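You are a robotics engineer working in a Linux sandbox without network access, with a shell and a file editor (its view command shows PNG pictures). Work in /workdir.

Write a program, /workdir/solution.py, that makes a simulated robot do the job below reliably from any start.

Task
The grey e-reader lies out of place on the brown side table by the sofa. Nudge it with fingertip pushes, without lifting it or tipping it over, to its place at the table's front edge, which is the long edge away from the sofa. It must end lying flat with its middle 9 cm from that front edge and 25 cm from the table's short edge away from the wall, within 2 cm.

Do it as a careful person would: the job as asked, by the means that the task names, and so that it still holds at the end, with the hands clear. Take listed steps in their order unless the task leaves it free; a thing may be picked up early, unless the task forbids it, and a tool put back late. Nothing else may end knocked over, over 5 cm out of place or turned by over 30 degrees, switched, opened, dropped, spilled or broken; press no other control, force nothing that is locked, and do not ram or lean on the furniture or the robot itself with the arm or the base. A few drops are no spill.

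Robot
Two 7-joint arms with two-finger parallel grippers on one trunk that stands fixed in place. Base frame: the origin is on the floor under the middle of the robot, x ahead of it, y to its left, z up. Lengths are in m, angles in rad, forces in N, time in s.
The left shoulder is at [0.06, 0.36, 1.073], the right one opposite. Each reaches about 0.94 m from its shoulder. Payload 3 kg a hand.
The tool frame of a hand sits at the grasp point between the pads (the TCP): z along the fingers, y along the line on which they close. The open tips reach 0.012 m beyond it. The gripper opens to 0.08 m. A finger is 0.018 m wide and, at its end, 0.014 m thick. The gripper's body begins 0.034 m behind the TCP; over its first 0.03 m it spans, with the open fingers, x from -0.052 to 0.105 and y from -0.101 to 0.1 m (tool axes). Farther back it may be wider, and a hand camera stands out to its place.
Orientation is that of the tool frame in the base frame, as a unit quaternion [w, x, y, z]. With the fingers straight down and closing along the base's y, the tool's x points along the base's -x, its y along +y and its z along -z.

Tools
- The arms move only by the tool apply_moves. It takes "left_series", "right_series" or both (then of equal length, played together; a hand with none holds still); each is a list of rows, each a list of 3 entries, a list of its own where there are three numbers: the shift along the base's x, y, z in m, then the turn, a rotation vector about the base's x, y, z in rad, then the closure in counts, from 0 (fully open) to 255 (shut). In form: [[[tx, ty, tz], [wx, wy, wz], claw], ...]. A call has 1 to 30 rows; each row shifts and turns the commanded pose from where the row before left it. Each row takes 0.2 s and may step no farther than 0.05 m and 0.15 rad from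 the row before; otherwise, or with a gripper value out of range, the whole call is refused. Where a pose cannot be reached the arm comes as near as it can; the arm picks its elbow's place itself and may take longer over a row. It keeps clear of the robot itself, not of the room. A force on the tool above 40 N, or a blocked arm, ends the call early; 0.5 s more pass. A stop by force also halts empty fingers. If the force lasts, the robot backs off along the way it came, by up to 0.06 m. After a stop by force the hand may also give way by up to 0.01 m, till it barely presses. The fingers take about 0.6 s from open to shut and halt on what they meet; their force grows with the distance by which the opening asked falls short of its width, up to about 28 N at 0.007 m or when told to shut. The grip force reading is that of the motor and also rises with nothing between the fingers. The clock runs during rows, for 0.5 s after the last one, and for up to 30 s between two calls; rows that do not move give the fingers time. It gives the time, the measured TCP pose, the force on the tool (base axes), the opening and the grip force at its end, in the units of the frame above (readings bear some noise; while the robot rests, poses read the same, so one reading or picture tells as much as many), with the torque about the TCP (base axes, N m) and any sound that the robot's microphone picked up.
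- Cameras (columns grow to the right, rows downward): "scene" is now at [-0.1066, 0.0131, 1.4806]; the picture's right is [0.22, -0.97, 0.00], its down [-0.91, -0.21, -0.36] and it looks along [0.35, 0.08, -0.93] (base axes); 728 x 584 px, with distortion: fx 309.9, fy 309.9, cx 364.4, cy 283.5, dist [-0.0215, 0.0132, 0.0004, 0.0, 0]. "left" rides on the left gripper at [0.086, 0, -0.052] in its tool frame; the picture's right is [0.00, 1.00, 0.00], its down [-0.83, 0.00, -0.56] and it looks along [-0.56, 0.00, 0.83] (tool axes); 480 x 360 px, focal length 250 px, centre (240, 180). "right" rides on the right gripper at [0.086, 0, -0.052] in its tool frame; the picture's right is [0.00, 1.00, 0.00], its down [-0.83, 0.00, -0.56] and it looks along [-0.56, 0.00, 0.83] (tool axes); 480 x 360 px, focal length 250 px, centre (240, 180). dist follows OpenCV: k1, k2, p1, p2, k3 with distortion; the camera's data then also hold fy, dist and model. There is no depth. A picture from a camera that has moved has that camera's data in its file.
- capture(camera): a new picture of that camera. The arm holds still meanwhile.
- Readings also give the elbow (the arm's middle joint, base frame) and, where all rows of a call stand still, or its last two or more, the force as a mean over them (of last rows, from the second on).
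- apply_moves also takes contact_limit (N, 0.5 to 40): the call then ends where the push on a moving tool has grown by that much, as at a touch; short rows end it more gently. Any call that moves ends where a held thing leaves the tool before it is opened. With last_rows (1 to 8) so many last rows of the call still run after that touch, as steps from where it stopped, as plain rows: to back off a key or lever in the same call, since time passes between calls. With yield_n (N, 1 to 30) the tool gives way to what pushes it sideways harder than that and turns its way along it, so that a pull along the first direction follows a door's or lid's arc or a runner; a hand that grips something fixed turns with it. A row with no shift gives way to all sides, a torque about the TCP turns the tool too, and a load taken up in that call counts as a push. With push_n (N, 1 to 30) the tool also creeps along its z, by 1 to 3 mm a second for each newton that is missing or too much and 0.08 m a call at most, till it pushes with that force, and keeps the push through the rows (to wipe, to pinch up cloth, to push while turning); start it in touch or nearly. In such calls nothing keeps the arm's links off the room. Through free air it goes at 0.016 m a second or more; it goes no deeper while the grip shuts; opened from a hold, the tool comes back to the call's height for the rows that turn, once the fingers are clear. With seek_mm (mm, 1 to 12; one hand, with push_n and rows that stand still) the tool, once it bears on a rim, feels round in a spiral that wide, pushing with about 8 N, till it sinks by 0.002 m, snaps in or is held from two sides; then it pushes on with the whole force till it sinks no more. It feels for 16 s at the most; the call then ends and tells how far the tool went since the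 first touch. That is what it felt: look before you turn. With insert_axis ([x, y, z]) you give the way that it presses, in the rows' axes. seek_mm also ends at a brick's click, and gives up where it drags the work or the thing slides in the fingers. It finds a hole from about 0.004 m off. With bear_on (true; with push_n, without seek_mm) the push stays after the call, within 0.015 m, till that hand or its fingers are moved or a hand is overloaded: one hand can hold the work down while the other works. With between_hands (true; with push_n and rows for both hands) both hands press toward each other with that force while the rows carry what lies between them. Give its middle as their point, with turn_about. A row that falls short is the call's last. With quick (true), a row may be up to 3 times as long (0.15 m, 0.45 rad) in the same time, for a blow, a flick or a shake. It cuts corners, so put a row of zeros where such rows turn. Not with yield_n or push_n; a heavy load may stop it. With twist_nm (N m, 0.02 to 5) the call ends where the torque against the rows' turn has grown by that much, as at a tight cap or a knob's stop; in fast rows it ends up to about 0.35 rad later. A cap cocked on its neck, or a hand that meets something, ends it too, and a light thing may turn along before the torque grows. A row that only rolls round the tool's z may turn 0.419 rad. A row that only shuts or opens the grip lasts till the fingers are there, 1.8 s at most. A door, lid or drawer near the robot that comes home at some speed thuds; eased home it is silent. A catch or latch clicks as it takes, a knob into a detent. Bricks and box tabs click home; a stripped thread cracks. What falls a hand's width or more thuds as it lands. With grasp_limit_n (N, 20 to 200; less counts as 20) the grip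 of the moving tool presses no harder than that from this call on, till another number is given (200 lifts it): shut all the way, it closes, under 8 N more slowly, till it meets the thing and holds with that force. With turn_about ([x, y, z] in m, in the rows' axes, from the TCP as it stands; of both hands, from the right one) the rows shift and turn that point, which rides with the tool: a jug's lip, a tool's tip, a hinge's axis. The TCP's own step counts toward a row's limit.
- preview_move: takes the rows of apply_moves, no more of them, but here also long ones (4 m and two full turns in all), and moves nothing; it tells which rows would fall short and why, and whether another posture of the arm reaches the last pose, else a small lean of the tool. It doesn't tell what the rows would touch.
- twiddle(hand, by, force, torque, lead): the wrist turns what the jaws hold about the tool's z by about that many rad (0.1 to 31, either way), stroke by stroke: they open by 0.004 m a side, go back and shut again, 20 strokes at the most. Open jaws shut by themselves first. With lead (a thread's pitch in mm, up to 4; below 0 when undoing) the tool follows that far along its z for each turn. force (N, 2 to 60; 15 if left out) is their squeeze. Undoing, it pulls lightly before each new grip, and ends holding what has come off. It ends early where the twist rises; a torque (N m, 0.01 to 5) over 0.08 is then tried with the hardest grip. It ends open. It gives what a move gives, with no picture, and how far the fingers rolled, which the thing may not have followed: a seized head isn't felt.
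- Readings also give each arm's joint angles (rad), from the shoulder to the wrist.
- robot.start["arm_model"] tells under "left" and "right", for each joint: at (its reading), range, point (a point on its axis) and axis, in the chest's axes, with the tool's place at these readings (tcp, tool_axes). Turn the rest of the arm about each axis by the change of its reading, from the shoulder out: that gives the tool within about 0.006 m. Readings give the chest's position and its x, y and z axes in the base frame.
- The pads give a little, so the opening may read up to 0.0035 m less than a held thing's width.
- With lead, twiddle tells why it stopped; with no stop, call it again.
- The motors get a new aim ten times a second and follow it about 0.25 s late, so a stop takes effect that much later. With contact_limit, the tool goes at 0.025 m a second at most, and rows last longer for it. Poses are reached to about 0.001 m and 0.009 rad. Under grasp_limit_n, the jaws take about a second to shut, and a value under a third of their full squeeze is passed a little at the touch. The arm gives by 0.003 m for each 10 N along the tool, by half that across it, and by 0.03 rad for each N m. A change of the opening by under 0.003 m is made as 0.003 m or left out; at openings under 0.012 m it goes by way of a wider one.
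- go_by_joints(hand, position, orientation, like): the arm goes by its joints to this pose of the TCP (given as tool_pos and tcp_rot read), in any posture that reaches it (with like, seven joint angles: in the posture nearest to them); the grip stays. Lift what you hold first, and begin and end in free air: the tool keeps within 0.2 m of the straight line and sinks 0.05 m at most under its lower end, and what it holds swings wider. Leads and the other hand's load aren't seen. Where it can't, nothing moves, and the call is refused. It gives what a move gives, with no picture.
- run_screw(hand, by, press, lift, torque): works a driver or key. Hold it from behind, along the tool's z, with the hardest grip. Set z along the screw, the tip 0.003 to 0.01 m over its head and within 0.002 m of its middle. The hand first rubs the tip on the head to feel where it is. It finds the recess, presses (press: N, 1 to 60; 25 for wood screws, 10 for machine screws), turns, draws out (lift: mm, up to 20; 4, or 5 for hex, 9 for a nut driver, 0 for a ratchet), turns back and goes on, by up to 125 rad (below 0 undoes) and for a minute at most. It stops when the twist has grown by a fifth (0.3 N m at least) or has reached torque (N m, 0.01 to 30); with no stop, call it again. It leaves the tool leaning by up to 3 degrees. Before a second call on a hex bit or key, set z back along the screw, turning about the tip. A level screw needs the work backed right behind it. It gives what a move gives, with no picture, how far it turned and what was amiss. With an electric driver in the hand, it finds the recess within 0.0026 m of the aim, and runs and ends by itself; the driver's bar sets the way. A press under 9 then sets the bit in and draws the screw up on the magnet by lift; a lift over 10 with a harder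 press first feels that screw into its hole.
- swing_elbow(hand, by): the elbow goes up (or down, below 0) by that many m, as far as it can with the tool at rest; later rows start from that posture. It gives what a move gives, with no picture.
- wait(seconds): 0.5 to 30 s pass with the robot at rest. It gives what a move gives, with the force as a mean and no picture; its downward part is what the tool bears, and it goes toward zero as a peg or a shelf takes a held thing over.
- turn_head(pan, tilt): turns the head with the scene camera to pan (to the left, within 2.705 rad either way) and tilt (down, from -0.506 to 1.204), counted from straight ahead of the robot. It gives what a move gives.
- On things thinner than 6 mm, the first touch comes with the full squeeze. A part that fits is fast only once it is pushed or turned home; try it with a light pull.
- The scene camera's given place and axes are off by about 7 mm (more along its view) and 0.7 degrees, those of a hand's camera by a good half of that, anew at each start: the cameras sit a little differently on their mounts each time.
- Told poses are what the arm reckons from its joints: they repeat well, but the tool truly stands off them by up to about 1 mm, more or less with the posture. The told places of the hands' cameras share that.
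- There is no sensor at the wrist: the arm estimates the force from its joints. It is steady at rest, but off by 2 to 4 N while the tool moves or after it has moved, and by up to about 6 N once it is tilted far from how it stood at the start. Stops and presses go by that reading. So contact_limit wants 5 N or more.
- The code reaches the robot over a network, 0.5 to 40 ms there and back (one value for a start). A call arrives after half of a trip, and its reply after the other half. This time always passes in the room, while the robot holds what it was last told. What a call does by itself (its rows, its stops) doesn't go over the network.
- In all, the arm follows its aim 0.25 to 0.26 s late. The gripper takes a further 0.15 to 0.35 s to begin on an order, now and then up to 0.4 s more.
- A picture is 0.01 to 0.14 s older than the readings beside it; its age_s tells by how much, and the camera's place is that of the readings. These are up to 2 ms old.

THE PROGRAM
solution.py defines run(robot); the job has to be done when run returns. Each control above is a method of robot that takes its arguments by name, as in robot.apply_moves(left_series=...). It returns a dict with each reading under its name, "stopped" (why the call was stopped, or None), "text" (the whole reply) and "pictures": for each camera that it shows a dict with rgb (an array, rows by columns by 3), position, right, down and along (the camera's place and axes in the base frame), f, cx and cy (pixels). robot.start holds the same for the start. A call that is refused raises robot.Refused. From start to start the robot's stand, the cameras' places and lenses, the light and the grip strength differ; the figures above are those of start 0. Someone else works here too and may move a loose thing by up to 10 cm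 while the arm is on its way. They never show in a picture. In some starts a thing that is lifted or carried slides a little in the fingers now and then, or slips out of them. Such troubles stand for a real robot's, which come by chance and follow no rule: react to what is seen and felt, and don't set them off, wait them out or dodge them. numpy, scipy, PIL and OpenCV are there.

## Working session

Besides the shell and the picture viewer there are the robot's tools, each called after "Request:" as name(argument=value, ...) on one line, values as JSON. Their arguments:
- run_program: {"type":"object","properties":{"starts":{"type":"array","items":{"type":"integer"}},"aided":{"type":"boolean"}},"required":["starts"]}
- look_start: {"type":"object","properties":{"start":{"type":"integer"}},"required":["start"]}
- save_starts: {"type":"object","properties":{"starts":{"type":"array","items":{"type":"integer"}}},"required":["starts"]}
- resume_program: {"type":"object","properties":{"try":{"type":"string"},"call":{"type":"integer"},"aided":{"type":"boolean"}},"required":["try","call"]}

Start 0 reads:
clock: 0.0
left_tool_pos: [0.621, 0.2374, 0.7419]
left_tcp_rot: [-0.001, -0.001, 1.0, 0.0]
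left_contact_force: [0.0, 0.0, 0.0]
left_wrist_torque: [0.0, 0.0, 0.0]
left_finger_gap: 0.08
left_grip_force: 0.0
left_joint angles: [0.236, 0.668, -0.017, 2.072, 0.028, 0.405, 0.197]
left_elbow: [0.3139, 0.301, 1.27]
right_tool_pos: [0.569, -0.3754, 0.8352]
right_tcp_rot: [0.0, -0.003, 1.0, -0.001]
right_contact_force: [0.0, 0.0, 0.0]
right_wrist_torque: [0.0, 0.0, 0.0]
right_finger_gap: 0.08
right_grip_force: 0.1
right_joint angles: [0.042, 0.312, -0.068, 2.365, 0.044, 0.466, -0.066]
right_elbow: [0.2361, -0.3579, 1.3479]
chest position: [-0.0, -0.0001, 1.073]
chest axes: [[1.0, 0.0002, 0.0], [-0.0002, 1.0, 0.0], [0.0, 0.0, 1.0]]
head pan, tilt: [0.227, 1.201]
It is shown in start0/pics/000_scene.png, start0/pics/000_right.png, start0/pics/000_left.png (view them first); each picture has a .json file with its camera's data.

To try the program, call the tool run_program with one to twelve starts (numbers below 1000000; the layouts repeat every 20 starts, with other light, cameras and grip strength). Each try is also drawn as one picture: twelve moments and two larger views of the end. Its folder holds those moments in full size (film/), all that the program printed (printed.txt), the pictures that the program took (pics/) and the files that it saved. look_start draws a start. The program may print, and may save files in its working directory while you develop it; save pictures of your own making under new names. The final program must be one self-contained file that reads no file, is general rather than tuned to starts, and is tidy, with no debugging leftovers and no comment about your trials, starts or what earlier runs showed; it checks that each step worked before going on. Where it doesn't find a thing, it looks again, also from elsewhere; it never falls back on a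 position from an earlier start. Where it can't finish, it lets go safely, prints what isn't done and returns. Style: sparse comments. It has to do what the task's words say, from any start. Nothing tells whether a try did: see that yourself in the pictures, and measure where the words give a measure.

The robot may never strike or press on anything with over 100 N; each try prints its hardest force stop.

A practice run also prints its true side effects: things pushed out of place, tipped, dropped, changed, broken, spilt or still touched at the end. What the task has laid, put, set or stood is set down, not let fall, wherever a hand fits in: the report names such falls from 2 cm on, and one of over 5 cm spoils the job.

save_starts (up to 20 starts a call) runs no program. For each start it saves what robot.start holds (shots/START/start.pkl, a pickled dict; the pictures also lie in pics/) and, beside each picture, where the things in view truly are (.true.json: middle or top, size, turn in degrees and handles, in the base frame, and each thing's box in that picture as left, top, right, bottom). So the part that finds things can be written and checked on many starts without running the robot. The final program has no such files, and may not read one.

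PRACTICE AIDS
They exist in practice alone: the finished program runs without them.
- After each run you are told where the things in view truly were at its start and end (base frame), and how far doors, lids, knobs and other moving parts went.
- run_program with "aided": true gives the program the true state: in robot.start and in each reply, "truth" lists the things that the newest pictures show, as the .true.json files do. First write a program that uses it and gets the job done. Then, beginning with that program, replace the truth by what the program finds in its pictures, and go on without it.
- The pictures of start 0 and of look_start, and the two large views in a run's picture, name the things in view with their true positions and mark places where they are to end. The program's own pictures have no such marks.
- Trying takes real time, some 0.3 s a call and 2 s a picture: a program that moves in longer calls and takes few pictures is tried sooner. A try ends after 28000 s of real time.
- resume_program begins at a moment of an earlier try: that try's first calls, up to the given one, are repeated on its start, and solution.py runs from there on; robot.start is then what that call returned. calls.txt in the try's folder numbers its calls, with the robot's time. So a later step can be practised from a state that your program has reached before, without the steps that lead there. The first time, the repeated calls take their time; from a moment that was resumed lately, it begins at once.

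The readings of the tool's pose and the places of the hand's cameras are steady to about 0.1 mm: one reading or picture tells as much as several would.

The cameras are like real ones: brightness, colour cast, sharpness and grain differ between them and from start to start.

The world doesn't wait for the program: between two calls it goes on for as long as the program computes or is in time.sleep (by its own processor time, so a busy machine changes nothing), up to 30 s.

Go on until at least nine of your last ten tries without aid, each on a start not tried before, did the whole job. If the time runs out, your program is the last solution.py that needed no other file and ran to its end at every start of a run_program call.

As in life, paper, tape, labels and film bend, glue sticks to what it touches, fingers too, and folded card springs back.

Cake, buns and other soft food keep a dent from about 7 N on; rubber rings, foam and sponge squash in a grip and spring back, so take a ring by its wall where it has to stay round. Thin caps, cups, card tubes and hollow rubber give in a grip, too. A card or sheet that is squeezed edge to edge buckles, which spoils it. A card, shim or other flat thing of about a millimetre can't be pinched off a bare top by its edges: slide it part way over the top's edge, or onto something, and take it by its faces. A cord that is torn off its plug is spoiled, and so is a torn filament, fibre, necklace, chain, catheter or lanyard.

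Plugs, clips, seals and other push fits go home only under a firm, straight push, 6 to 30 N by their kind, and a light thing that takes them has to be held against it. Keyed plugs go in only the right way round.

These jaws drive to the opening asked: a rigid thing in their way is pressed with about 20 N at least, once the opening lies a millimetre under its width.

```bash
cd /workdir; ls -laR . | head -50; cat start0/pics/*.json
```

```text
.:
total 16
drwxr-xr-x  4 agent agent 4096 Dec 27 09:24 .
drwxr-xr-x 22 root  root  4096 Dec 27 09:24 ..
drwxr-xr-x  2 agent agent 4096 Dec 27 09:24 pics
drwxr-xr-x  3 agent agent 4096 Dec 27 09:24 start0

./pics:
total 8
drwxr-xr-x 2 agent agent 4096 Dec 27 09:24 .
drwxr-xr-x 4 agent agent 4096 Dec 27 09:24 ..

./start0:
total 12
drwxr-xr-x 3 agent agent 4096 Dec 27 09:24 .
drwxr-xr-x 4 agent agent 4096 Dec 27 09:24 ..
drwxr-xr-x 2 agent agent 4096 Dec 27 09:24 pics

./start0/pics:
total 1096
drwxr-xr-x 2 agent agent   4096 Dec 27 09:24 .
drwxr-xr-x 3 agent agent   4096 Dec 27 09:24 ..
-rw-r--r-- 1 agent agent    194 Jan  1  1970 000_left.json
-rw-r--r-- 1 agent agent 230104 Jan  1  1970 000_left.png
-rw-r--r-- 1 agent agent    196 Jan  1  1970 000_right.json
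-rw-r--r-- 1 agent agent 287229 Jan  1  1970 000_right.png
-rw-r--r-- 1 agent agent    273 Jan  1  1970 000_scene.json
-rw-r--r-- 1 agent agent 574601 Jan  1  1970 000_scene.png
{"position": [0.5353, 0.2372, 0.7936], "right": [-0.0021, 1.0, 0.0011], "down": [0.8275, 0.0011, 0.5614], "along": [0.5614, 0.002, -0.8275], "f": 249.7, "cx": 240.0, "cy": 180.0, "age_s": 0.046}{"position": [0.482, -0.3753, 0.8874], "right": [-0.0061, 1.0, -0.0002], "down": [0.8266, 0.0051, 0.5628], "along": [0.5628, 0.0032, -0.8266], "f": 249.7, "cx": 240.0, "cy": 180.0, "age_s": 0.021}{"position": [-0.1066, 0.0131, 1.4806], "right": [0.2243, -0.9745, 0.0], "down": [-0.9083, -0.2091, -0.3624], "along": [0.3531, 0.0813, -0.932], "f": 309.9, "cx": 364.4, "cy": 283.5, "fy": 309.9, "dist": [-0.0215, 0.0132, 0.0004, 0.0, 0], "model": "radial", "age_s": 0.036}
```

View /workdir/start0/pics/000_scene.png

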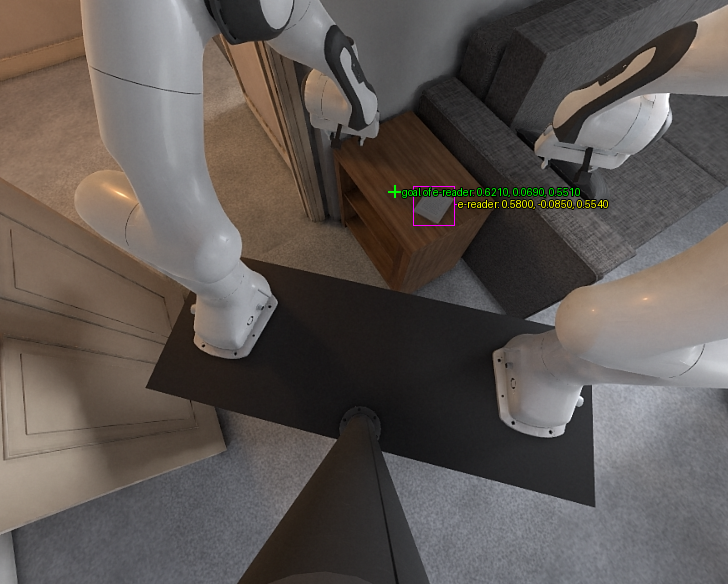

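View /workdir/start0/pics/000_right.png

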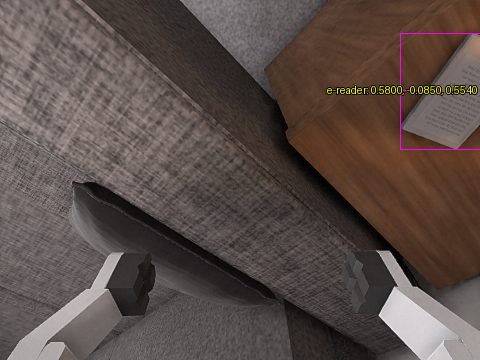

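View /workdir/start0/pics/000_left.png

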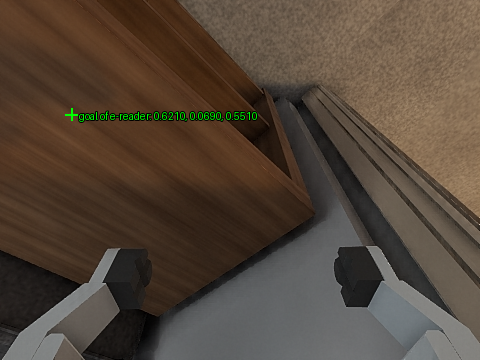

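Request:
save_starts(starts=[0,1,2,3,4,5,6,7,8,9,10,11,12,13,14,15,16,17,18,19])

```text
shots/0: start.pkl, pics/000_scene.true.json, pics/000_right.true.json, pics/000_left.true.json
shots/1: start.pkl, pics/000_scene.true.json, pics/000_right.true.json, pics/000_left.true.json
shots/2: start.pkl, pics/000_scene.true.json, pics/000_right.true.json, pics/000_left.true.json
shots/3: start.pkl, pics/000_scene.true.json, pics/000_right.true.json, pics/000_left.true.json
shots/4: start.pkl, pics/000_scene.true.json, pics/000_right.true.json, pics/000_left.true.json
shots/5: start.pkl, pics/000_scene.true.json, pics/000_right.true.json, pics/000_left.true.json
shots/6: start.pkl, pics/000_scene.true.json, pics/000_right.true.json, pics/000_left.true.json
shots/7: start.pkl, pics/000_scene.true.json, pics/000_right.true.json, pics/000_left.true.json
shots/8: start.pkl, pics/000_scene.true.json, pics/000_right.true.json, pics/000_left.true.json
shots/9: start.pkl, pics/000_scene.true.json, pics/000_right.true.json, pics/000_left.true.json
shots/10: start.pkl, pics/000_scene.true.json, pics/000_right.true.json, pics/000_left.true.json
shots/11: start.pkl, pics/000_scene.true.json, pics/000_right.true.json, pics/000_left.true.json
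shots/12: start.pkl, pics/000_scene.true.json, pics/000_right.true.json, pics/000_left.true.json
shots/13: start.pkl, pics/000_scene.true.json, pics/000_right.true.json, pics/000_left.true.json
shots/14: start.pkl, pics/000_scene.true.json, pics/000_right.true.json, pics/000_left.true.json
shots/15: start.pkl, pics/000_scene.true.json, pics/000_right.true.json, pics/000_left.true.json
shots/16: start.pkl, pics/000_scene.true.json, pics/000_right.true.json, pics/000_left.true.json
shots/17: start.pkl, pics/000_scene.true.json, pics/000_right.true.json, pics/000_left.true.json
shots/18: start.pkl, pics/000_scene.true.json, pics/000_right.true.json, pics/000_left.true.json
shots/19: start.pkl, pics/000_scene.true.json, pics/000_right.true.json, pics/000_left.true.json
```

```bash
cd /workdir; ls shots/0 shots/0/pics; cat shots/0/pics/*.true.json; python3 -c "
import pickle,numpy as np
s=pickle.load(open('shots/0/start.pkl','rb'))
for k,v in s.items():
    if k=='pictures':
        for c,p in v.items(): print(c,{a:(b if a!='rgb' else b.shape) for a,b in p.items()})
    else: print(k,repr(v))
"; nproc; python3 -V; pip list 2>/dev/null
```

```text
shots/0:
pics
start.pkl

shots/0/pics:
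000_left.json
000_left.png
000_left.true.json
000_right.json
000_right.png
000_right.true.json
000_scene.json
000_scene.png
000_scene.true.json
{"time_s": 0.0, "things": [{"name": "e-reader", "centre": [0.58, -0.085, 0.554], "size": [0.1, 0.125, 0.009], "yaw": -110.0, "tilt": 0, "foot_top_z": [0.55, 0.559]}]}{"time_s": 0.0, "things": [{"name": "e-reader", "centre": [0.58, -0.085, 0.554], "size": [0.1, 0.125, 0.009], "yaw": -110.0, "tilt": 0, "foot_top_z": [0.55, 0.559], "box": [400, 33, 480, 149]}]}{"time_s": 0.0, "things": [{"name": "e-reader", "centre": [0.58, -0.085, 0.554], "size": [0.1, 0.125, 0.009], "yaw": -110.0, "tilt": 0, "foot_top_z": [0.55, 0.559], "box": [413, 186, 454, 225]}]}stopped None
text 'clock: 0.0\nleft_tool_pos: [0.621, 0.2374, 0.7419]\nleft_tcp_rot: [-0.001, -0.001, 1.0, 0.0]\nleft_contact_force: [0.0, 0.0, 0.0]\nleft_wrist_torque: [0.0, 0.0, 0.0]\nleft_finger_gap: 0.08\nleft_grip_force: 0.0\nleft_joint angles: [0.236, 0.668, -0.017, 2.072, 0.028, 0.405, 0.197]\nleft_elbow: [0.3139, 0.301, 1.27]\nright_tool_pos: [0.569, -0.3754, 0.8352]\nright_tcp_rot: [0.0, -0.003, 1.0, -0.001]\nright_contact_force: [0.0, 0.0, 0.0]\nright_wrist_torque: [0.0, 0.0, 0.0]\nright_finger_gap: 0.08\nright_grip_force: 0.1\nright_joint angles: [0.042, 0.312, -0.068, 2.365, 0.044, 0.466, -0.066]\nright_elbow: [0.2361, -0.3579, 1.3479]\nchest position: [-0.0, -0.0001, 1.073]\nchest axes: [[1.0, 0.0002, 0.0], [-0.0002, 1.0, 0.0], [0.0, 0.0, 1.0]]\nhead pan, tilt: [0.227, 1.201]'
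clock 0.0
left_tool_pos [0.621, 0.2374, 0.7419]
left_tcp_rot [-0.001, -0.001, 1.0, 0.0]
left_contact_force [0.0, 0.0, 0.0]
left_wrist_torque [0.0, 0.0, 0.0]
left_finger_gap 0.08
left_grip_force 0.0
left_joint angles [0.236, 0.668, -0.017, 2.072, 0.028, 0.405, 0.197]
left_elbow [0.3139, 0.301, 1.27]
right_tool_pos [0.569, -0.3754, 0.8352]
right_tcp_rot [0.0, -0.003, 1.0, -0.001]
right_contact_force [0.0, 0.0, 0.0]
right_wrist_torque [0.0, 0.0, 0.0]
right_finger_gap 0.08
right_grip_force 0.1
right_joint angles [0.042, 0.312, -0.068, 2.365, 0.044, 0.466, -0.066]
right_elbow [0.2361, -0.3579, 1.3479]
chest position [-0.0, -0.0001, 1.073]
chest axes [[1.0, 0.0002, 0.0], [-0.0002, 1.0, 0.0], [0.0, 0.0, 1.0]]
head pan, tilt [0.227, 1.201]
scene {'position': array([-0.1066,  0.0131,  1.4806]), 'right': array([ 0.2243, -0.9745,  0.    ]), 'down': array([-0.9083, -0.2091, -0.3624]), 'along': array([ 0.3531,  0.0813, -0.932 ]), 'f': 309.9, 'cx': 364.4, 'cy': 283.5, 'fy': 309.9, 'dist': array([-0.0215,  0.0132,  0.0004,  0.    ,  0.    ]), 'model': 'radial', 'age_s': 0.036, 'rgb': (584, 728, 3)}
right {'position': array([ 0.482 , -0.3753,  0.8874]), 'right': array([-6.1e-03,  1.0e+00, -2.0e-04]), 'down': array([0.8266, 0.0051, 0.5628]), 'along': array([ 0.5628,  0.0032, -0.8266]), 'f': 249.7, 'cx': 240.0, 'cy': 180.0, 'age_s': 0.021, 'rgb': (360, 480, 3)}
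left {'position': array([0.5353, 0.2372, 0.7936]), 'right': array([-0.0021,  1.    ,  0.0011]), 'down': array([0.8275, 0.0011, 0.5614]), 'along': array([ 0.5614,  0.002 , -0.8275]), 'f': 249.7, 'cx': 240.0, 'cy': 180.0, 'age_s': 0.046, 'rgb': (360, 480, 3)}
arm_model {'left': {'at': [0.23597, 0.66776, -0.01798, 2.07136, 0.0281, 0.40457, 0.1967], 'range': [[-2.86234, 2.86234], [-1.72788, 1.72788], [-2.86234, 2.86234], [0.10472, 3.03687], [-2.86234, 2.86234], [-0.57596, 3.12414], [-3.64774, 2.07694]], 'point': [[0.06, 0.36, 0.0], [0.06, 0.36, 0.0], [0.2502, 0.3143, 0.2481], [0.3136, 0.3006, 0.1971], [0.5352, 0.2543, -0.1239], [0.5352, 0.2543, -0.1239], [0.6213, 0.2372, -0.2311]], 'axis': [[0.0, 0.0, -1.0], [0.2337, 0.9723, 0.0], [-0.602, 0.1447, -0.7853], [0.22, 0.9754, 0.0111], [-0.3844, 0.0762, 0.92], [0.1946, 0.9809, 0.0001], [0.0018, -0.0004, 1.0]], 'slides': [False, False, False, False, False, False, False], 'tcp': [0.6211, 0.2372, -0.3311], 'tool_axes': [[-1.0, -0.0008, 0.0018], [-0.0008, 1.0, 0.0004], [-0.0018, 0.0004, -1.0]]}, 'right': {'at': [0.04259, 0.31241, -0.06789, 2.3651, 0.04416, 0.4653, -0.06597], 'range': [[-2.86234, 2.86234], [-1.72788, 1.72788], [-2.86234, 2.86234], [0.10472, 3.03687], [-2.86234, 2.86234], [-0.57596, 3.12414], [-3.64774, 2.07694]], 'point': [[0.06, -0.36, 0.0], [0.06, -0.36, 0.0], [0.157, -0.3559, 0.3007], [0.2355, -0.3581, 0.2754], [0.4812, -0.3699, -0.0308], [0.4812, -0.3699, -0.0308], [0.569, -0.3754, -0.1378]], 'axis': [[0.0, 0.0, 1.0], [-0.0425, 0.9991, 0.0], [0.3071, 0.0131, 0.9516], [0.022, 0.9995, -0.0208], [0.4477, -0.0285, -0.8937], [0.0615, 0.9981, -0.001], [-0.0001, -0.001, -1.0]], 'slides': [False, False, False, False, False, False, False], 'tcp': [0.569, -0.3755, -0.2378], 'tool_axes': [[-1.0, -0.0045, 0.0002], [-0.0045, 1.0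, -0.001], [-0.0001, -0.001, -1.0]]}}
2
Python 3.13.15
```

```bash
cd /workdir; mkdir -p dev; python3 -c "
import pickle,numpy as np,json,cv2
ims=[]
for i in range(20):
    s=pickle.load(open(f'shots/{i}/start.pkl','rb'))
    t=json.load(open(f'shots/{i}/pics/000_scene.true.json'))
    print(i,t, s['left_tool_pos'],s['right_tool_pos'],s['head pan, tilt'] if 'head pan, tilt' in s else None)
    im=s['pictures']['scene']['rgb'][:,:,::-1].copy()
    cv2.putText(im,str(i),(10,40),0,1.2,(0,255,255),2)
    ims.append(im[:400,60:660])
for k in range(0,20,6):
    g=ims[k:k+6]
    while len(g)<6: g.append(g[0]*0)
    cv2.imwrite(f'dev/m{k//6}.png',np.vstack([np.hstack(g[:3]),np.hstack(g[3:])]))
"
```

```text
0 {'time_s': 0.0, 'things': [{'name': 'e-reader', 'centre': [0.58, -0.085, 0.554], 'size': [0.1, 0.125, 0.009], 'yaw': -110.0, 'tilt': 0, 'foot_top_z': [0.55, 0.559], 'box': [413, 186, 454, 225]}]} [0.621, 0.2374, 0.7419] [0.569, -0.3754, 0.8352] [0.227, 1.201]
1 {'time_s': 0.0, 'things': [{'name': 'e-reader', 'centre': [0.651, -0.014, 0.554], 'size': [0.1, 0.125, 0.009], 'yaw': -110.0, 'tilt': 0, 'foot_top_z': [0.55, 0.559], 'box': [321, 247, 356, 279]}]} [0.5211, 0.2256, 0.8318] [0.572, -0.1954, 0.8357] [-0.145, 0.976]
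2 {'time_s': 0.0, 'things': [{'name': 'e-reader', 'centre': [0.615, 0.021, 0.554], 'size': [0.1, 0.125, 0.009], 'yaw': -110.0, 'tilt': 0, 'foot_top_z': [0.55, 0.559], 'box': [311, 292, 348, 326]}]} [0.5856, 0.3291, 0.7366] [0.5325, -0.1473, 0.7553] [-0.122, 0.852]
3 {'time_s': 0.0, 'things': [{'name': 'e-reader', 'centre': [0.615, -0.049, 0.554], 'size': [0.1, 0.125, 0.009], 'yaw': -110.0, 'tilt': 0, 'foot_top_z': [0.55, 0.559], 'box': [312, 190, 349, 226]}]} [0.62, 0.2792, 0.7364] [0.4747, -0.2421, 0.7426] [-0.195, 1.126]
4 {'time_s': 0.0, 'things': [{'name': 'e-reader', 'centre': [0.58, -0.085, 0.554], 'size': [0.1, 0.125, 0.009], 'yaw': -110.0, 'tilt': 0, 'foot_top_z': [0.55, 0.559], 'box': [329, 200, 363, 234]}]} [0.6198, 0.2122, 0.7535] [0.498, -0.3326, 0.7346] [-0.187, 1.131]
5 {'time_s': 0.0, 'things': [{'name': 'e-reader', 'centre': [0.651, -0.014, 0.554], 'size': [0.1, 0.125, 0.009], 'yaw': -110.0, 'tilt': 0, 'foot_top_z': [0.55, 0.559], 'box': [334, 258, 364, 286]}]} [0.5364, 0.2261, 0.8072] [0.5222, -0.2151, 0.7827] [-0.103, 0.951]
6 {'time_s': 0.0, 'things': [{'name': 'e-reader', 'centre': [0.615, 0.021, 0.554], 'size': [0.1, 0.125, 0.009], 'yaw': -110.0, 'tilt': 0, 'foot_top_z': [0.55, 0.559], 'box': [277, 256, 318, 293]}]} [0.5736, 0.3493, 0.7676] [0.5551, -0.1662, 0.7647] [-0.234, 0.981]
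7 {'time_s': 0.0, 'things': [{'name': 'e-reader', 'centre': [0.615, -0.049, 0.554], 'size': [0.1, 0.125, 0.009], 'yaw': -110.0, 'tilt': 0, 'foot_top_z': [0.55, 0.559], 'box': [414, 330, 463, 377]}]} [0.5106, 0.2301, 0.8264] [0.5472, -0.2286, 0.8084] [0.234, 0.798]
8 {'time_s': 0.0, 'things': [{'name': 'e-reader', 'centre': [0.58, -0.085, 0.554], 'size': [0.1, 0.125, 0.009], 'yaw': -110.0, 'tilt': 0, 'foot_top_z': [0.55, 0.559], 'box': [343, 295, 383, 335]}]} [0.6705, 0.1868, 0.7388] [0.5086, -0.2245, 0.7932] [-0.119, 0.88]
9 {'time_s': 0.0, 'things': [{'name': 'e-reader', 'centre': [0.651, -0.014, 0.554], 'size': [0.1, 0.125, 0.009], 'yaw': -110.0, 'tilt': 0, 'foot_top_z': [0.55, 0.559], 'box': [342, 270, 382, 307]}]} [0.6184, 0.262, 0.7661] [0.5198, -0.2548, 0.8314] [-0.028, 0.906]
10 {'time_s': 0.0, 'things': [{'name': 'e-reader', 'centre': [0.615, 0.021, 0.554], 'size': [0.1, 0.125, 0.009], 'yaw': -110.0, 'tilt': 0, 'foot_top_z': [0.55, 0.559], 'box': [314, 318, 358, 358]}]} [0.593, 0.362, 0.7721] [0.5334, -0.2332, 0.7429] [-0.096, 0.819]
11 {'time_s': 0.0, 'things': [{'name': 'e-reader', 'centre': [0.615, -0.049, 0.554], 'size': [0.1, 0.125, 0.009], 'yaw': -110.0, 'tilt': 0, 'foot_top_z': [0.55, 0.559], 'box': [410, 344, 446, 379]}]} [0.5732, 0.166, 0.7621] [0.5632, -0.2359, 0.7524] [0.267, 0.71]
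12 {'time_s': 0.0, 'things': [{'name': 'e-reader', 'centre': [0.651, -0.014, 0.554], 'size': [0.1, 0.125, 0.009], 'yaw': -110.0, 'tilt': 0, 'foot_top_z': [0.55, 0.559], 'box': [364, 186, 410, 228]}]} [0.4999, 0.2516, 0.8396] [0.6093, -0.2322, 0.7779] [0.063, 1.091]
13 {'time_s': 0.0, 'things': [{'name': 'e-reader', 'centre': [0.615, 0.021, 0.554], 'size': [0.1, 0.125, 0.009], 'yaw': -110.0, 'tilt': 0, 'foot_top_z': [0.55, 0.559], 'box': [330, 236, 374, 276]}, {'name': 'cushion', 'centre': [0.917, -0.447, 0.542], 'corners': [[0.894, -0.678, 0.438], [1.145, -0.432, 0.431], [0.94, -0.216, 0.645], [0.688, -0.46, 0.65]], 'top_z': 0.656, 'box': [420, 160, 540, 220]}]} [0.6184, 0.262, 0.7316] [0.6156, -0.2477, 0.7888] [-0.019, 0.998]
14 {'time_s': 0.0, 'things': [{'name': 'e-reader', 'centre': [0.615, -0.049, 0.554], 'size': [0.1, 0.125, 0.009], 'yaw': -110.0, 'tilt': 0, 'foot_top_z': [0.55, 0.559], 'box': [363, 208, 400, 242]}]} [0.5275, 0.2103, 0.8233] [0.5844, -0.3091, 0.8342] [0.01, 1.108]
15 {'time_s': 0.0, 'things': [{'name': 'e-reader', 'centre': [0.615, 0.021, 0.554], 'size': [0.1, 0.125, 0.009], 'yaw': -110.0, 'tilt': 0, 'foot_top_z': [0.55, 0.559], 'box': [432, 186, 482, 230]}]} [0.6204, 0.2574, 0.7935] [0.4823, -0.1913, 0.7742] [0.389, 1.152]
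16 {'time_s': 0.0, 'things': [{'name': 'e-reader', 'centre': [0.615, -0.049, 0.554], 'size': [0.1, 0.125, 0.009], 'yaw': -110.0, 'tilt': 0, 'foot_top_z': [0.55, 0.559], 'box': [359, 333, 395, 367]}]} [0.6406, 0.2019, 0.7427] [0.5264, -0.2008, 0.8134] [-0.021, 0.747]
17 {'time_s': 0.0, 'things': [{'name': 'e-reader', 'centre': [0.615, -0.049, 0.554], 'size': [0.1, 0.125, 0.009], 'yaw': -110.0, 'tilt': 0, 'foot_top_z': [0.55, 0.559], 'box': [300, 216, 338, 252]}]} [0.6454, 0.1866, 0.7409] [0.5468, -0.2281, 0.8292] [-0.239, 1.059]
18 {'time_s': 0.0, 'things': [{'name': 'e-reader', 'centre': [0.615, -0.049, 0.554], 'size': [0.1, 0.125, 0.009], 'yaw': -110.0, 'tilt': 0, 'foot_top_z': [0.55, 0.559], 'box': [417, 204, 466, 247]}]} [0.6337, 0.2216, 0.7618] [0.5889, -0.2729, 0.7736] [0.244, 1.103]
19 {'time_s': 0.0, 'things': [{'name': 'e-reader', 'centre': [0.615, -0.049, 0.554], 'size': [0.1, 0.125, 0.009], 'yaw': -110.0, 'tilt': 0, 'foot_top_z': [0.55, 0.559], 'box': [307, 220, 335, 248]}]} [0.624, 0.2465, 0.8265] [0.5537, -0.2053, 0.8147] [-0.281, 1.108]
```

View /workdir/dev/m0.png

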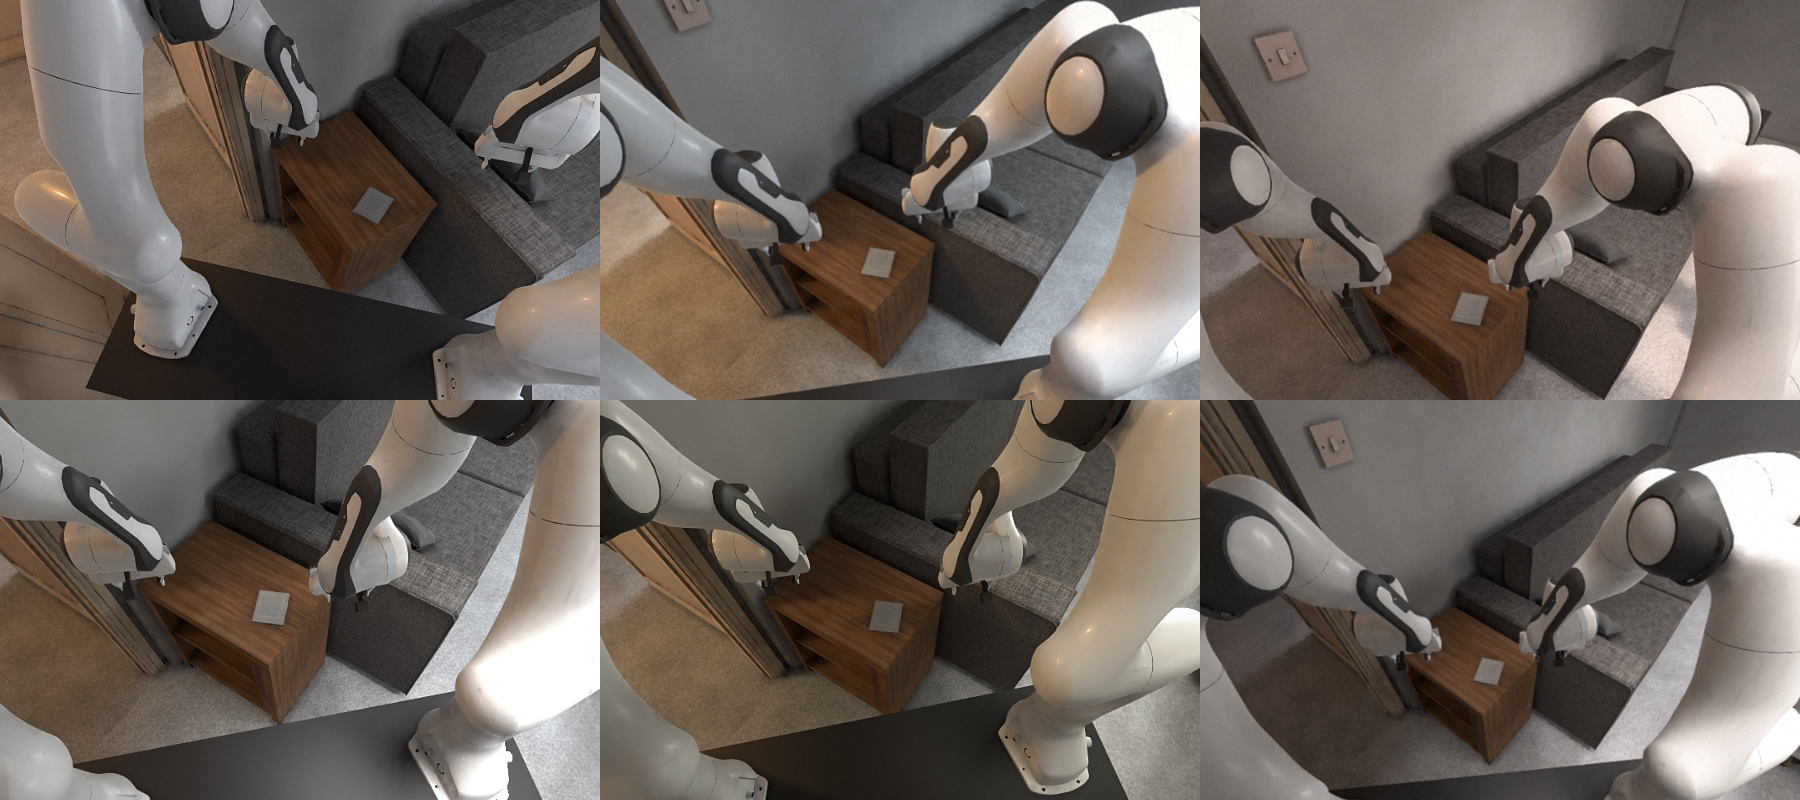

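View /workdir/dev/m1.png

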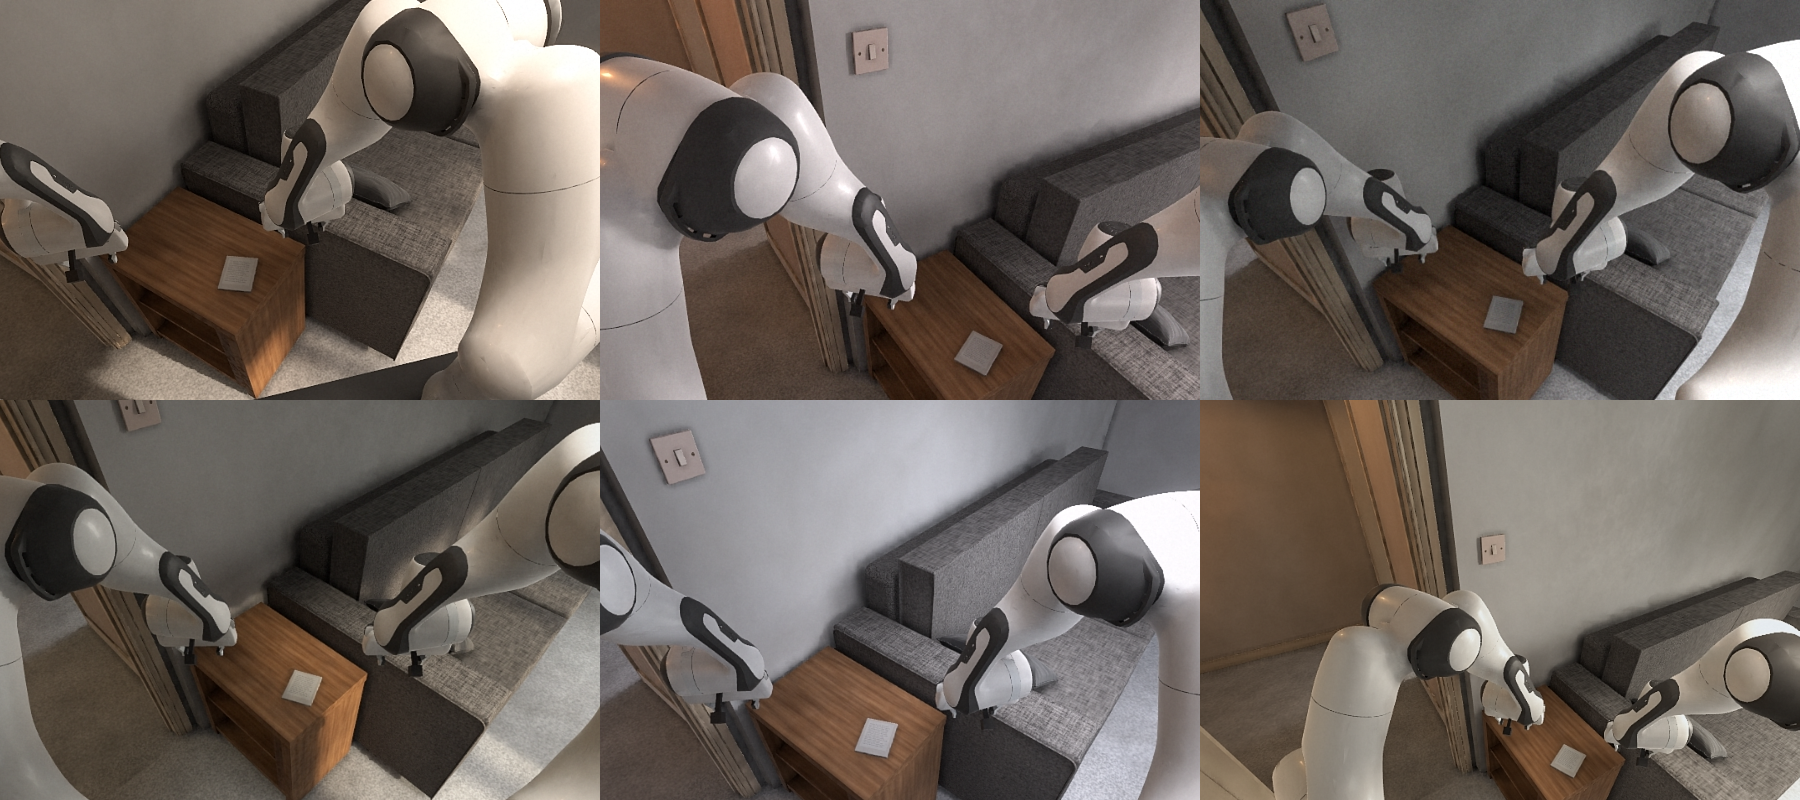

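View /workdir/dev/m2.png

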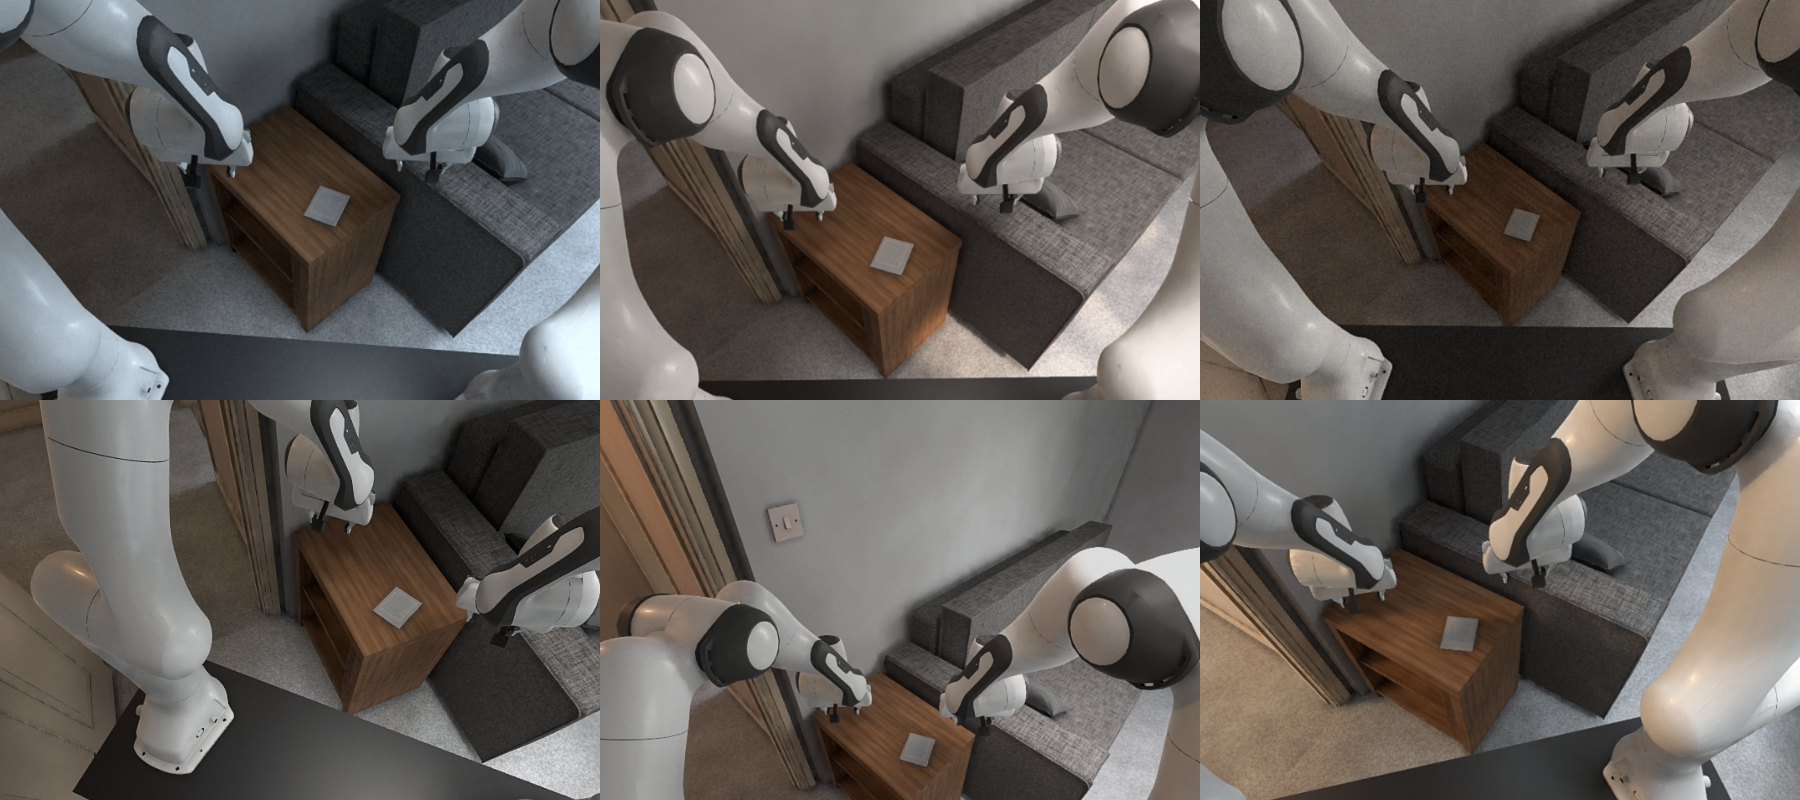

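```bash
cd /workdir; cat > dev/common.py <<'E'
import pickle,numpy as np,json,cv2
def project(p,P):
    d=np.asarray(P,float)-p['position']
    z=d@p['along']; x=d@p['right']/z; y=d@p['down']/z
    if p.get('dist') is not None:
        k1,k2,p1,p2,k3=p['dist'];r2=x*x+y*y
        g=1+k1*r2+k2*r2*r2+k3*r2**3
        x,y=x*g+2*p1*x*y+p2*(r2+2*x*x),y*g+p1*(r2+2*y*y)+2*p2*x*y
    u=p['cx']+p['f']*x; v=p['cy']+p.get('fy',p['f'])*y
    return np.where(z>0.01,u,-1e4),np.where(z>0.01,v,-1e4)
def top(p,z,x0=0.25,x1=1.1,y0=-0.45,y1=0.4,res=0.0015):
    X,Y=np.meshgrid(np.arange(x1,x0,-res),np.arange(y1,y0,-res),indexing='ij')
    u,v=project(p,np.stack([X,Y,X*0+z],-1))
    return cv2.remap(p['rgb'],u.astype('f4'),v.astype('f4'),cv2.INTER_CUBIC)
def load(i): return pickle.load(open(f'/workdir/shots/{i}/start.pkl','rb'))
def truth(i): return json.load(open(f'/workdir/shots/{i}/pics/000_scene.true.json'))['things'][0]
E
cd dev; python3 -c "
from common import *
rows=[]
for i in (0,6):
    s=load(i)
    rows.append(np.hstack([top(s['pictures'][c],0.55)[:,:,::-1] for c in ('scene','left','right')]))
cv2.imwrite('t.png',np.vstack(rows))
for i in range(20):
    s=load(i);print(i,{c:(s['pictures'][c]['f'],s['pictures'][c]['rgb'].shape,s['pictures'][c].get('dist'),s['pictures'][c].get('model')) for c in s['pictures']},s['pictures']['scene']['position'], s['chest position'])
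"
```

```text
0 {'scene': (309.9, (584, 728, 3), array([-0.0215,  0.0132,  0.0004,  0.    ,  0.    ]), 'radial'), 'right': (249.7, (360, 480, 3), None, None), 'left': (249.7, (360, 480, 3), None, None)} [-0.1066  0.0131  1.4806] [-0.0, -0.0001, 1.073]
1 {'scene': (325.9, (584, 728, 3), array([-0.0215,  0.0132,  0.0004,  0.    ,  0.    ]), 'radial'), 'right': (249.7, (360, 480, 3), None, None), 'left': (249.7, (360, 480, 3), None, None)} [-0.0891 -0.0109  1.4957] [-0.0002, 0.0001, 1.073]
2 {'scene': (342.1, (584, 728, 3), array([-0.0215,  0.0132,  0.0004,  0.    ,  0.    ]), 'radial'), 'right': (249.7, (360, 480, 3), None, None), 'left': (249.7, (360, 480, 3), None, None)} [-0.0812 -0.0101  1.5055] [0.0002, -0.0001, 1.073]
3 {'scene': (353.6, (584, 728, 3), array([-0.0215,  0.0132,  0.0004,  0.    ,  0.    ]), 'radial'), 'right': (249.7, (360, 480, 3), None, None), 'left': (249.7, (360, 480, 3), None, None)} [-0.1004 -0.0127  1.4852] [-0.0001, -0.0, 1.0729]
4 {'scene': (328.4, (584, 728, 3), array([-0.0215,  0.0132,  0.0004,  0.    ,  0.    ]), 'radial'), 'right': (249.7, (360, 480, 3), None, None), 'left': (249.7, (360, 480, 3), None, None)} [-0.1007 -0.012   1.4848] [-0.0002, -0.0001, 1.073]
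5 {'scene': (285.9, (584, 728, 3), array([-0.0215,  0.0132,  0.0004,  0.    ,  0.    ]), 'radial'), 'right': (249.7, (360, 480, 3), None, None), 'left': (249.7, (360, 480, 3), None, None)} [-0.0871 -0.0079  1.4975] [0.0, -0.0001, 1.073]
6 {'scene': (385.5, (584, 728, 3), array([-0.0215,  0.0132,  0.0004,  0.    ,  0.    ]), 'radial'), 'right': (249.7, (360, 480, 3), None, None), 'left': (249.7, (360, 480, 3), None, None)} [-0.0907 -0.0175  1.4953] [-0.0, -0.0001, 1.0729]
7 {'scene': (392.7, (584, 728, 3), array([-0.0215,  0.0132,  0.0004,  0.    ,  0.    ]), 'radial'), 'right': (249.7, (360, 480, 3), None, None), 'left': (249.7, (360, 480, 3), None, None)} [-0.0799  0.02    1.5101] [-0.0001, -0.0001, 1.073]
8 {'scene': (374.8, (584, 728, 3), array([-0.0215,  0.0132,  0.0004,  0.    ,  0.    ]), 'radial'), 'right': (249.7, (360, 480, 3), None, None), 'left': (249.7, (360, 480, 3), None, None)} [-0.0827 -0.0096  1.5034] [-0.0, -0.0001, 1.0729]
9 {'scene': (364.0, (584, 728, 3), array([-0.0215,  0.0132,  0.0004,  0.    ,  0.    ]), 'radial'), 'right': (249.7, (360, 480, 3), None, None), 'left': (249.7, (360, 480, 3), None, None)} [-0.0838 -0.0022  1.5012] [0.0, -0.0, 1.0729]
10 {'scene': (388.5, (584, 728, 3), array([-0.0215,  0.0132,  0.0004,  0.    ,  0.    ]), 'radial'), 'right': (249.7, (360, 480, 3), None, None), 'left': (249.7, (360, 480, 3), None, None)} [-0.079  -0.0081  1.5085] [-0.0002, 0.0, 1.073]
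11 {'scene': (283.6, (584, 728, 3), array([-0.0215,  0.0132,  0.0004,  0.    ,  0.    ]), 'radial'), 'right': (249.7, (360, 480, 3), None, None), 'left': (249.7, (360, 480, 3), None, None)} [-0.0765  0.024   1.518 ] [-0.0001, -0.0001, 1.0728]
12 {'scene': (393.0, (584, 728, 3), array([-0.0215,  0.0132,  0.0004,  0.    ,  0.    ]), 'radial'), 'right': (249.7, (360, 480, 3), None, None), 'left': (249.7, (360, 480, 3), None, None)} [-0.0967  0.0042  1.4874] [0.0002, 0.0002, 1.073]
13 {'scene': (380.9, (584, 728, 3), array([-0.0215,  0.0132,  0.0004,  0.    ,  0.    ]), 'radial'), 'right': (249.7, (360, 480, 3), None, None), 'left': (249.7, (360, 480, 3), None, None)} [-8.980e-02 -1.400e-03  1.494e+00] [-0.0001, -0.0001, 1.073]
14 {'scene': (317.4, (584, 728, 3), array([-0.0215,  0.0132,  0.0004,  0.    ,  0.    ]), 'radial'), 'right': (249.7, (360, 480, 3), None, None), 'left': (249.7, (360, 480, 3), None, None)} [-9.7800e-02  6.0000e-04  1.4863e+00] [0.0, 0.0, 1.0729]
15 {'scene': (357.5, (584, 728, 3), array([-0.0215,  0.0132,  0.0004,  0.    ,  0.    ]), 'radial'), 'right': (249.7, (360, 480, 3), None, None), 'left': (249.7, (360, 480, 3), None, None)} [-0.1059  0.0238  1.4834] [0.0001, 0.0, 1.0731]
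16 {'scene': (316.7, (584, 728, 3), array([-0.0215,  0.0132,  0.0004,  0.    ,  0.    ]), 'radial'), 'right': (249.7, (360, 480, 3), None, None), 'left': (249.7, (360, 480, 3), None, None)} [-0.075  -0.0018  1.5147] [0.0, 0.0001, 1.073]
17 {'scene': (372.3, (584, 728, 3), array([-0.0215,  0.0132,  0.0004,  0.    ,  0.    ]), 'radial'), 'right': (249.7, (360, 480, 3), None, None), 'left': (249.7, (360, 480, 3), None, None)} [-0.0961 -0.0165  1.4896] [0.0, -0.0, 1.0729]
18 {'scene': (375.3, (584, 728, 3), array([-0.0215,  0.0132,  0.0004,  0.    ,  0.    ]), 'radial'), 'right': (249.7, (360, 480, 3), None, None), 'left': (249.7, (360, 480, 3), None, None)} [-0.0993  0.0161  1.4867] [-0.0, -0.0001, 1.0731]
19 {'scene': (283.5, (584, 728, 3), array([-0.0215,  0.0132,  0.0004,  0.    ,  0.    ]), 'radial'), 'right': (249.7, (360, 480, 3), None, None), 'left': (249.7, (360, 480, 3), None, None)} [-0.1004 -0.0184  1.4864] [0.0001, 0.0001, 1.0732]
```

View /workdir/dev/t.png

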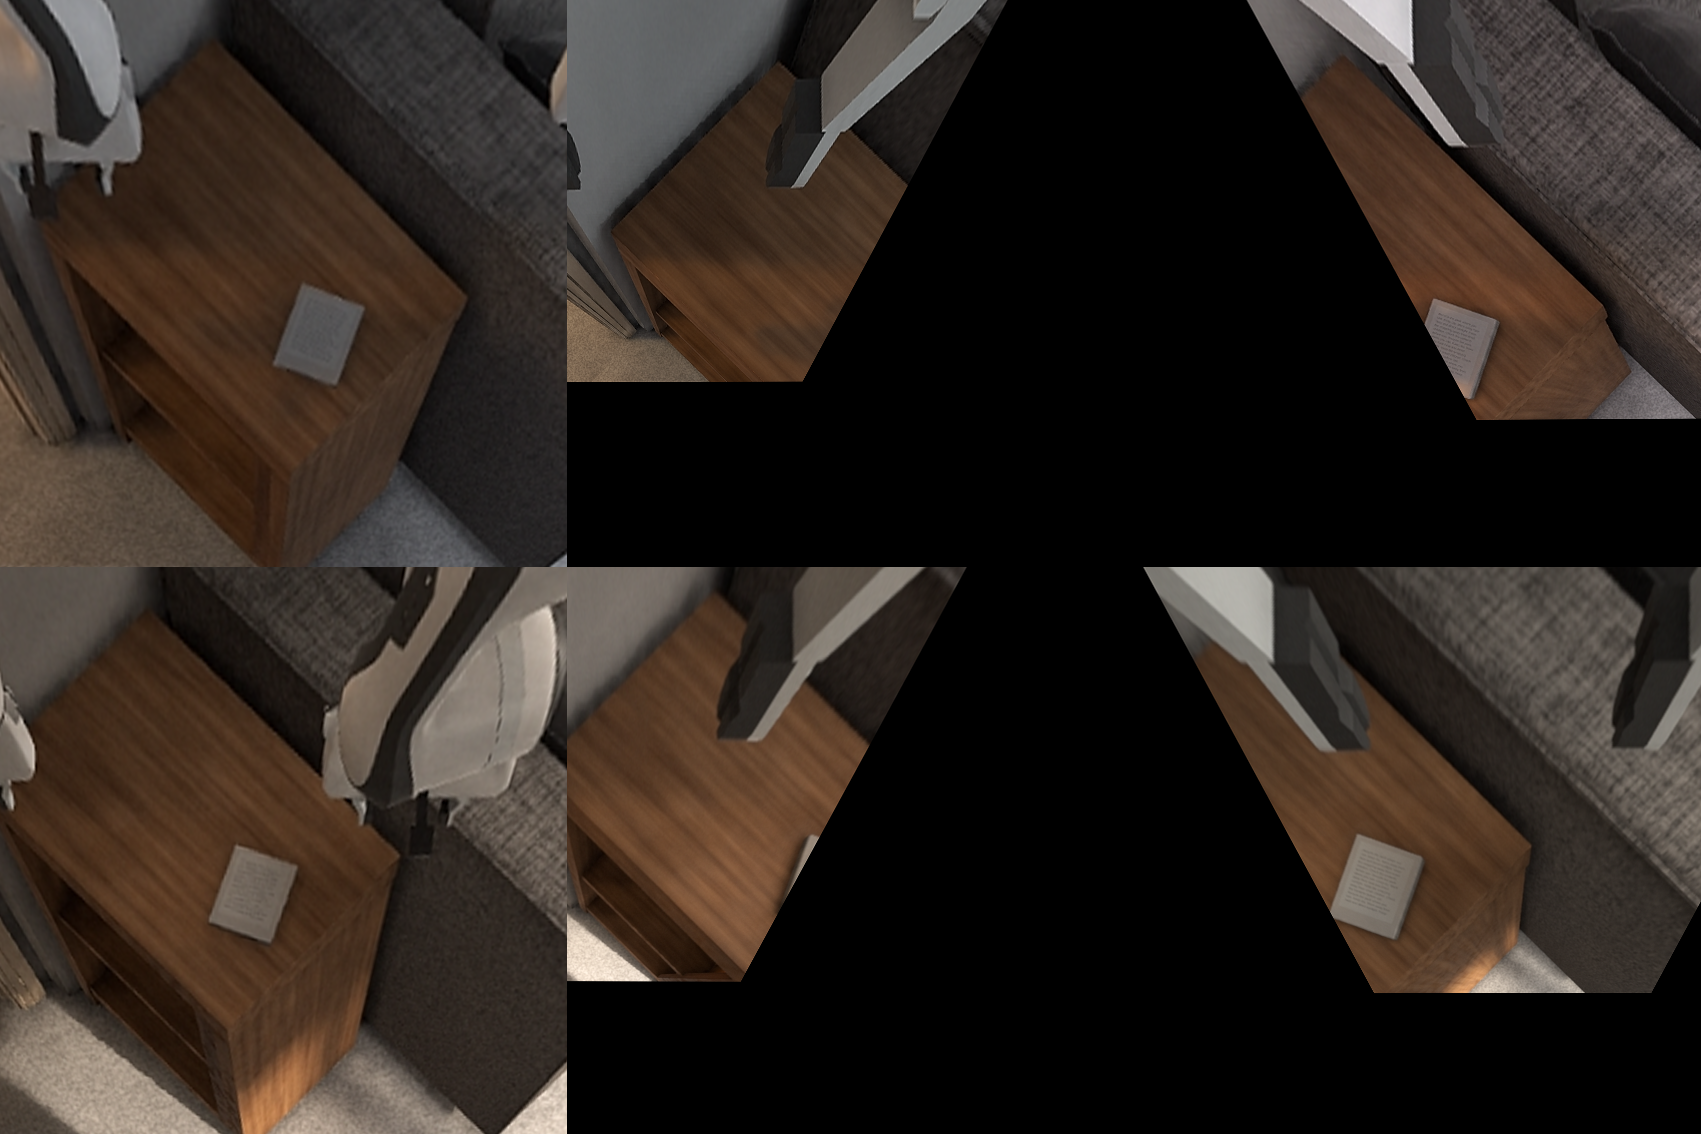

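Request:
look_start(start=2)

```text
clock: 0.0
left_tool_pos: [0.5856, 0.3291, 0.7366]
left_tcp_rot: [0.0, 0.0, 1.0, 0.0]
left_contact_force: [0.0, 0.0, 0.0]
left_wrist_torque: [0.0, 0.0, 0.0]
left_finger_gap: 0.0799
left_grip_force: 0.1
left_joint angles: [0.098, 0.602, -0.031, 2.241, 0.061, 0.297, 0.014]
left_elbow: [0.306, 0.3381, 1.287]
right_tool_pos: [0.5325, -0.1473, 0.7553]
right_tcp_rot: [0.0, 0.0, 1.0, 0.0]
right_contact_force: [0.0, 0.0, 0.0]
right_wrist_torque: [0.0, 0.0, 0.0]
right_finger_gap: 0.0799
right_grip_force: 0.0
right_joint angles: [0.463, 0.538, -0.031, 2.288, 0.052, 0.316, 0.384]
right_elbow: [0.2699, -0.259, 1.3019]
chest position: [0.0002, -0.0001, 1.073]
chest axes: [[1.0, 0.0, 0.0], [0.0, 1.0, 0.0], [0.0, 0.0, 1.0]]
head pan, tilt: [-0.122, 0.852]
pictures: runs/002_start2/pics/000_scene.png, runs/002_start2/pics/000_right.png, runs/002_start2/pics/000_left.png
```

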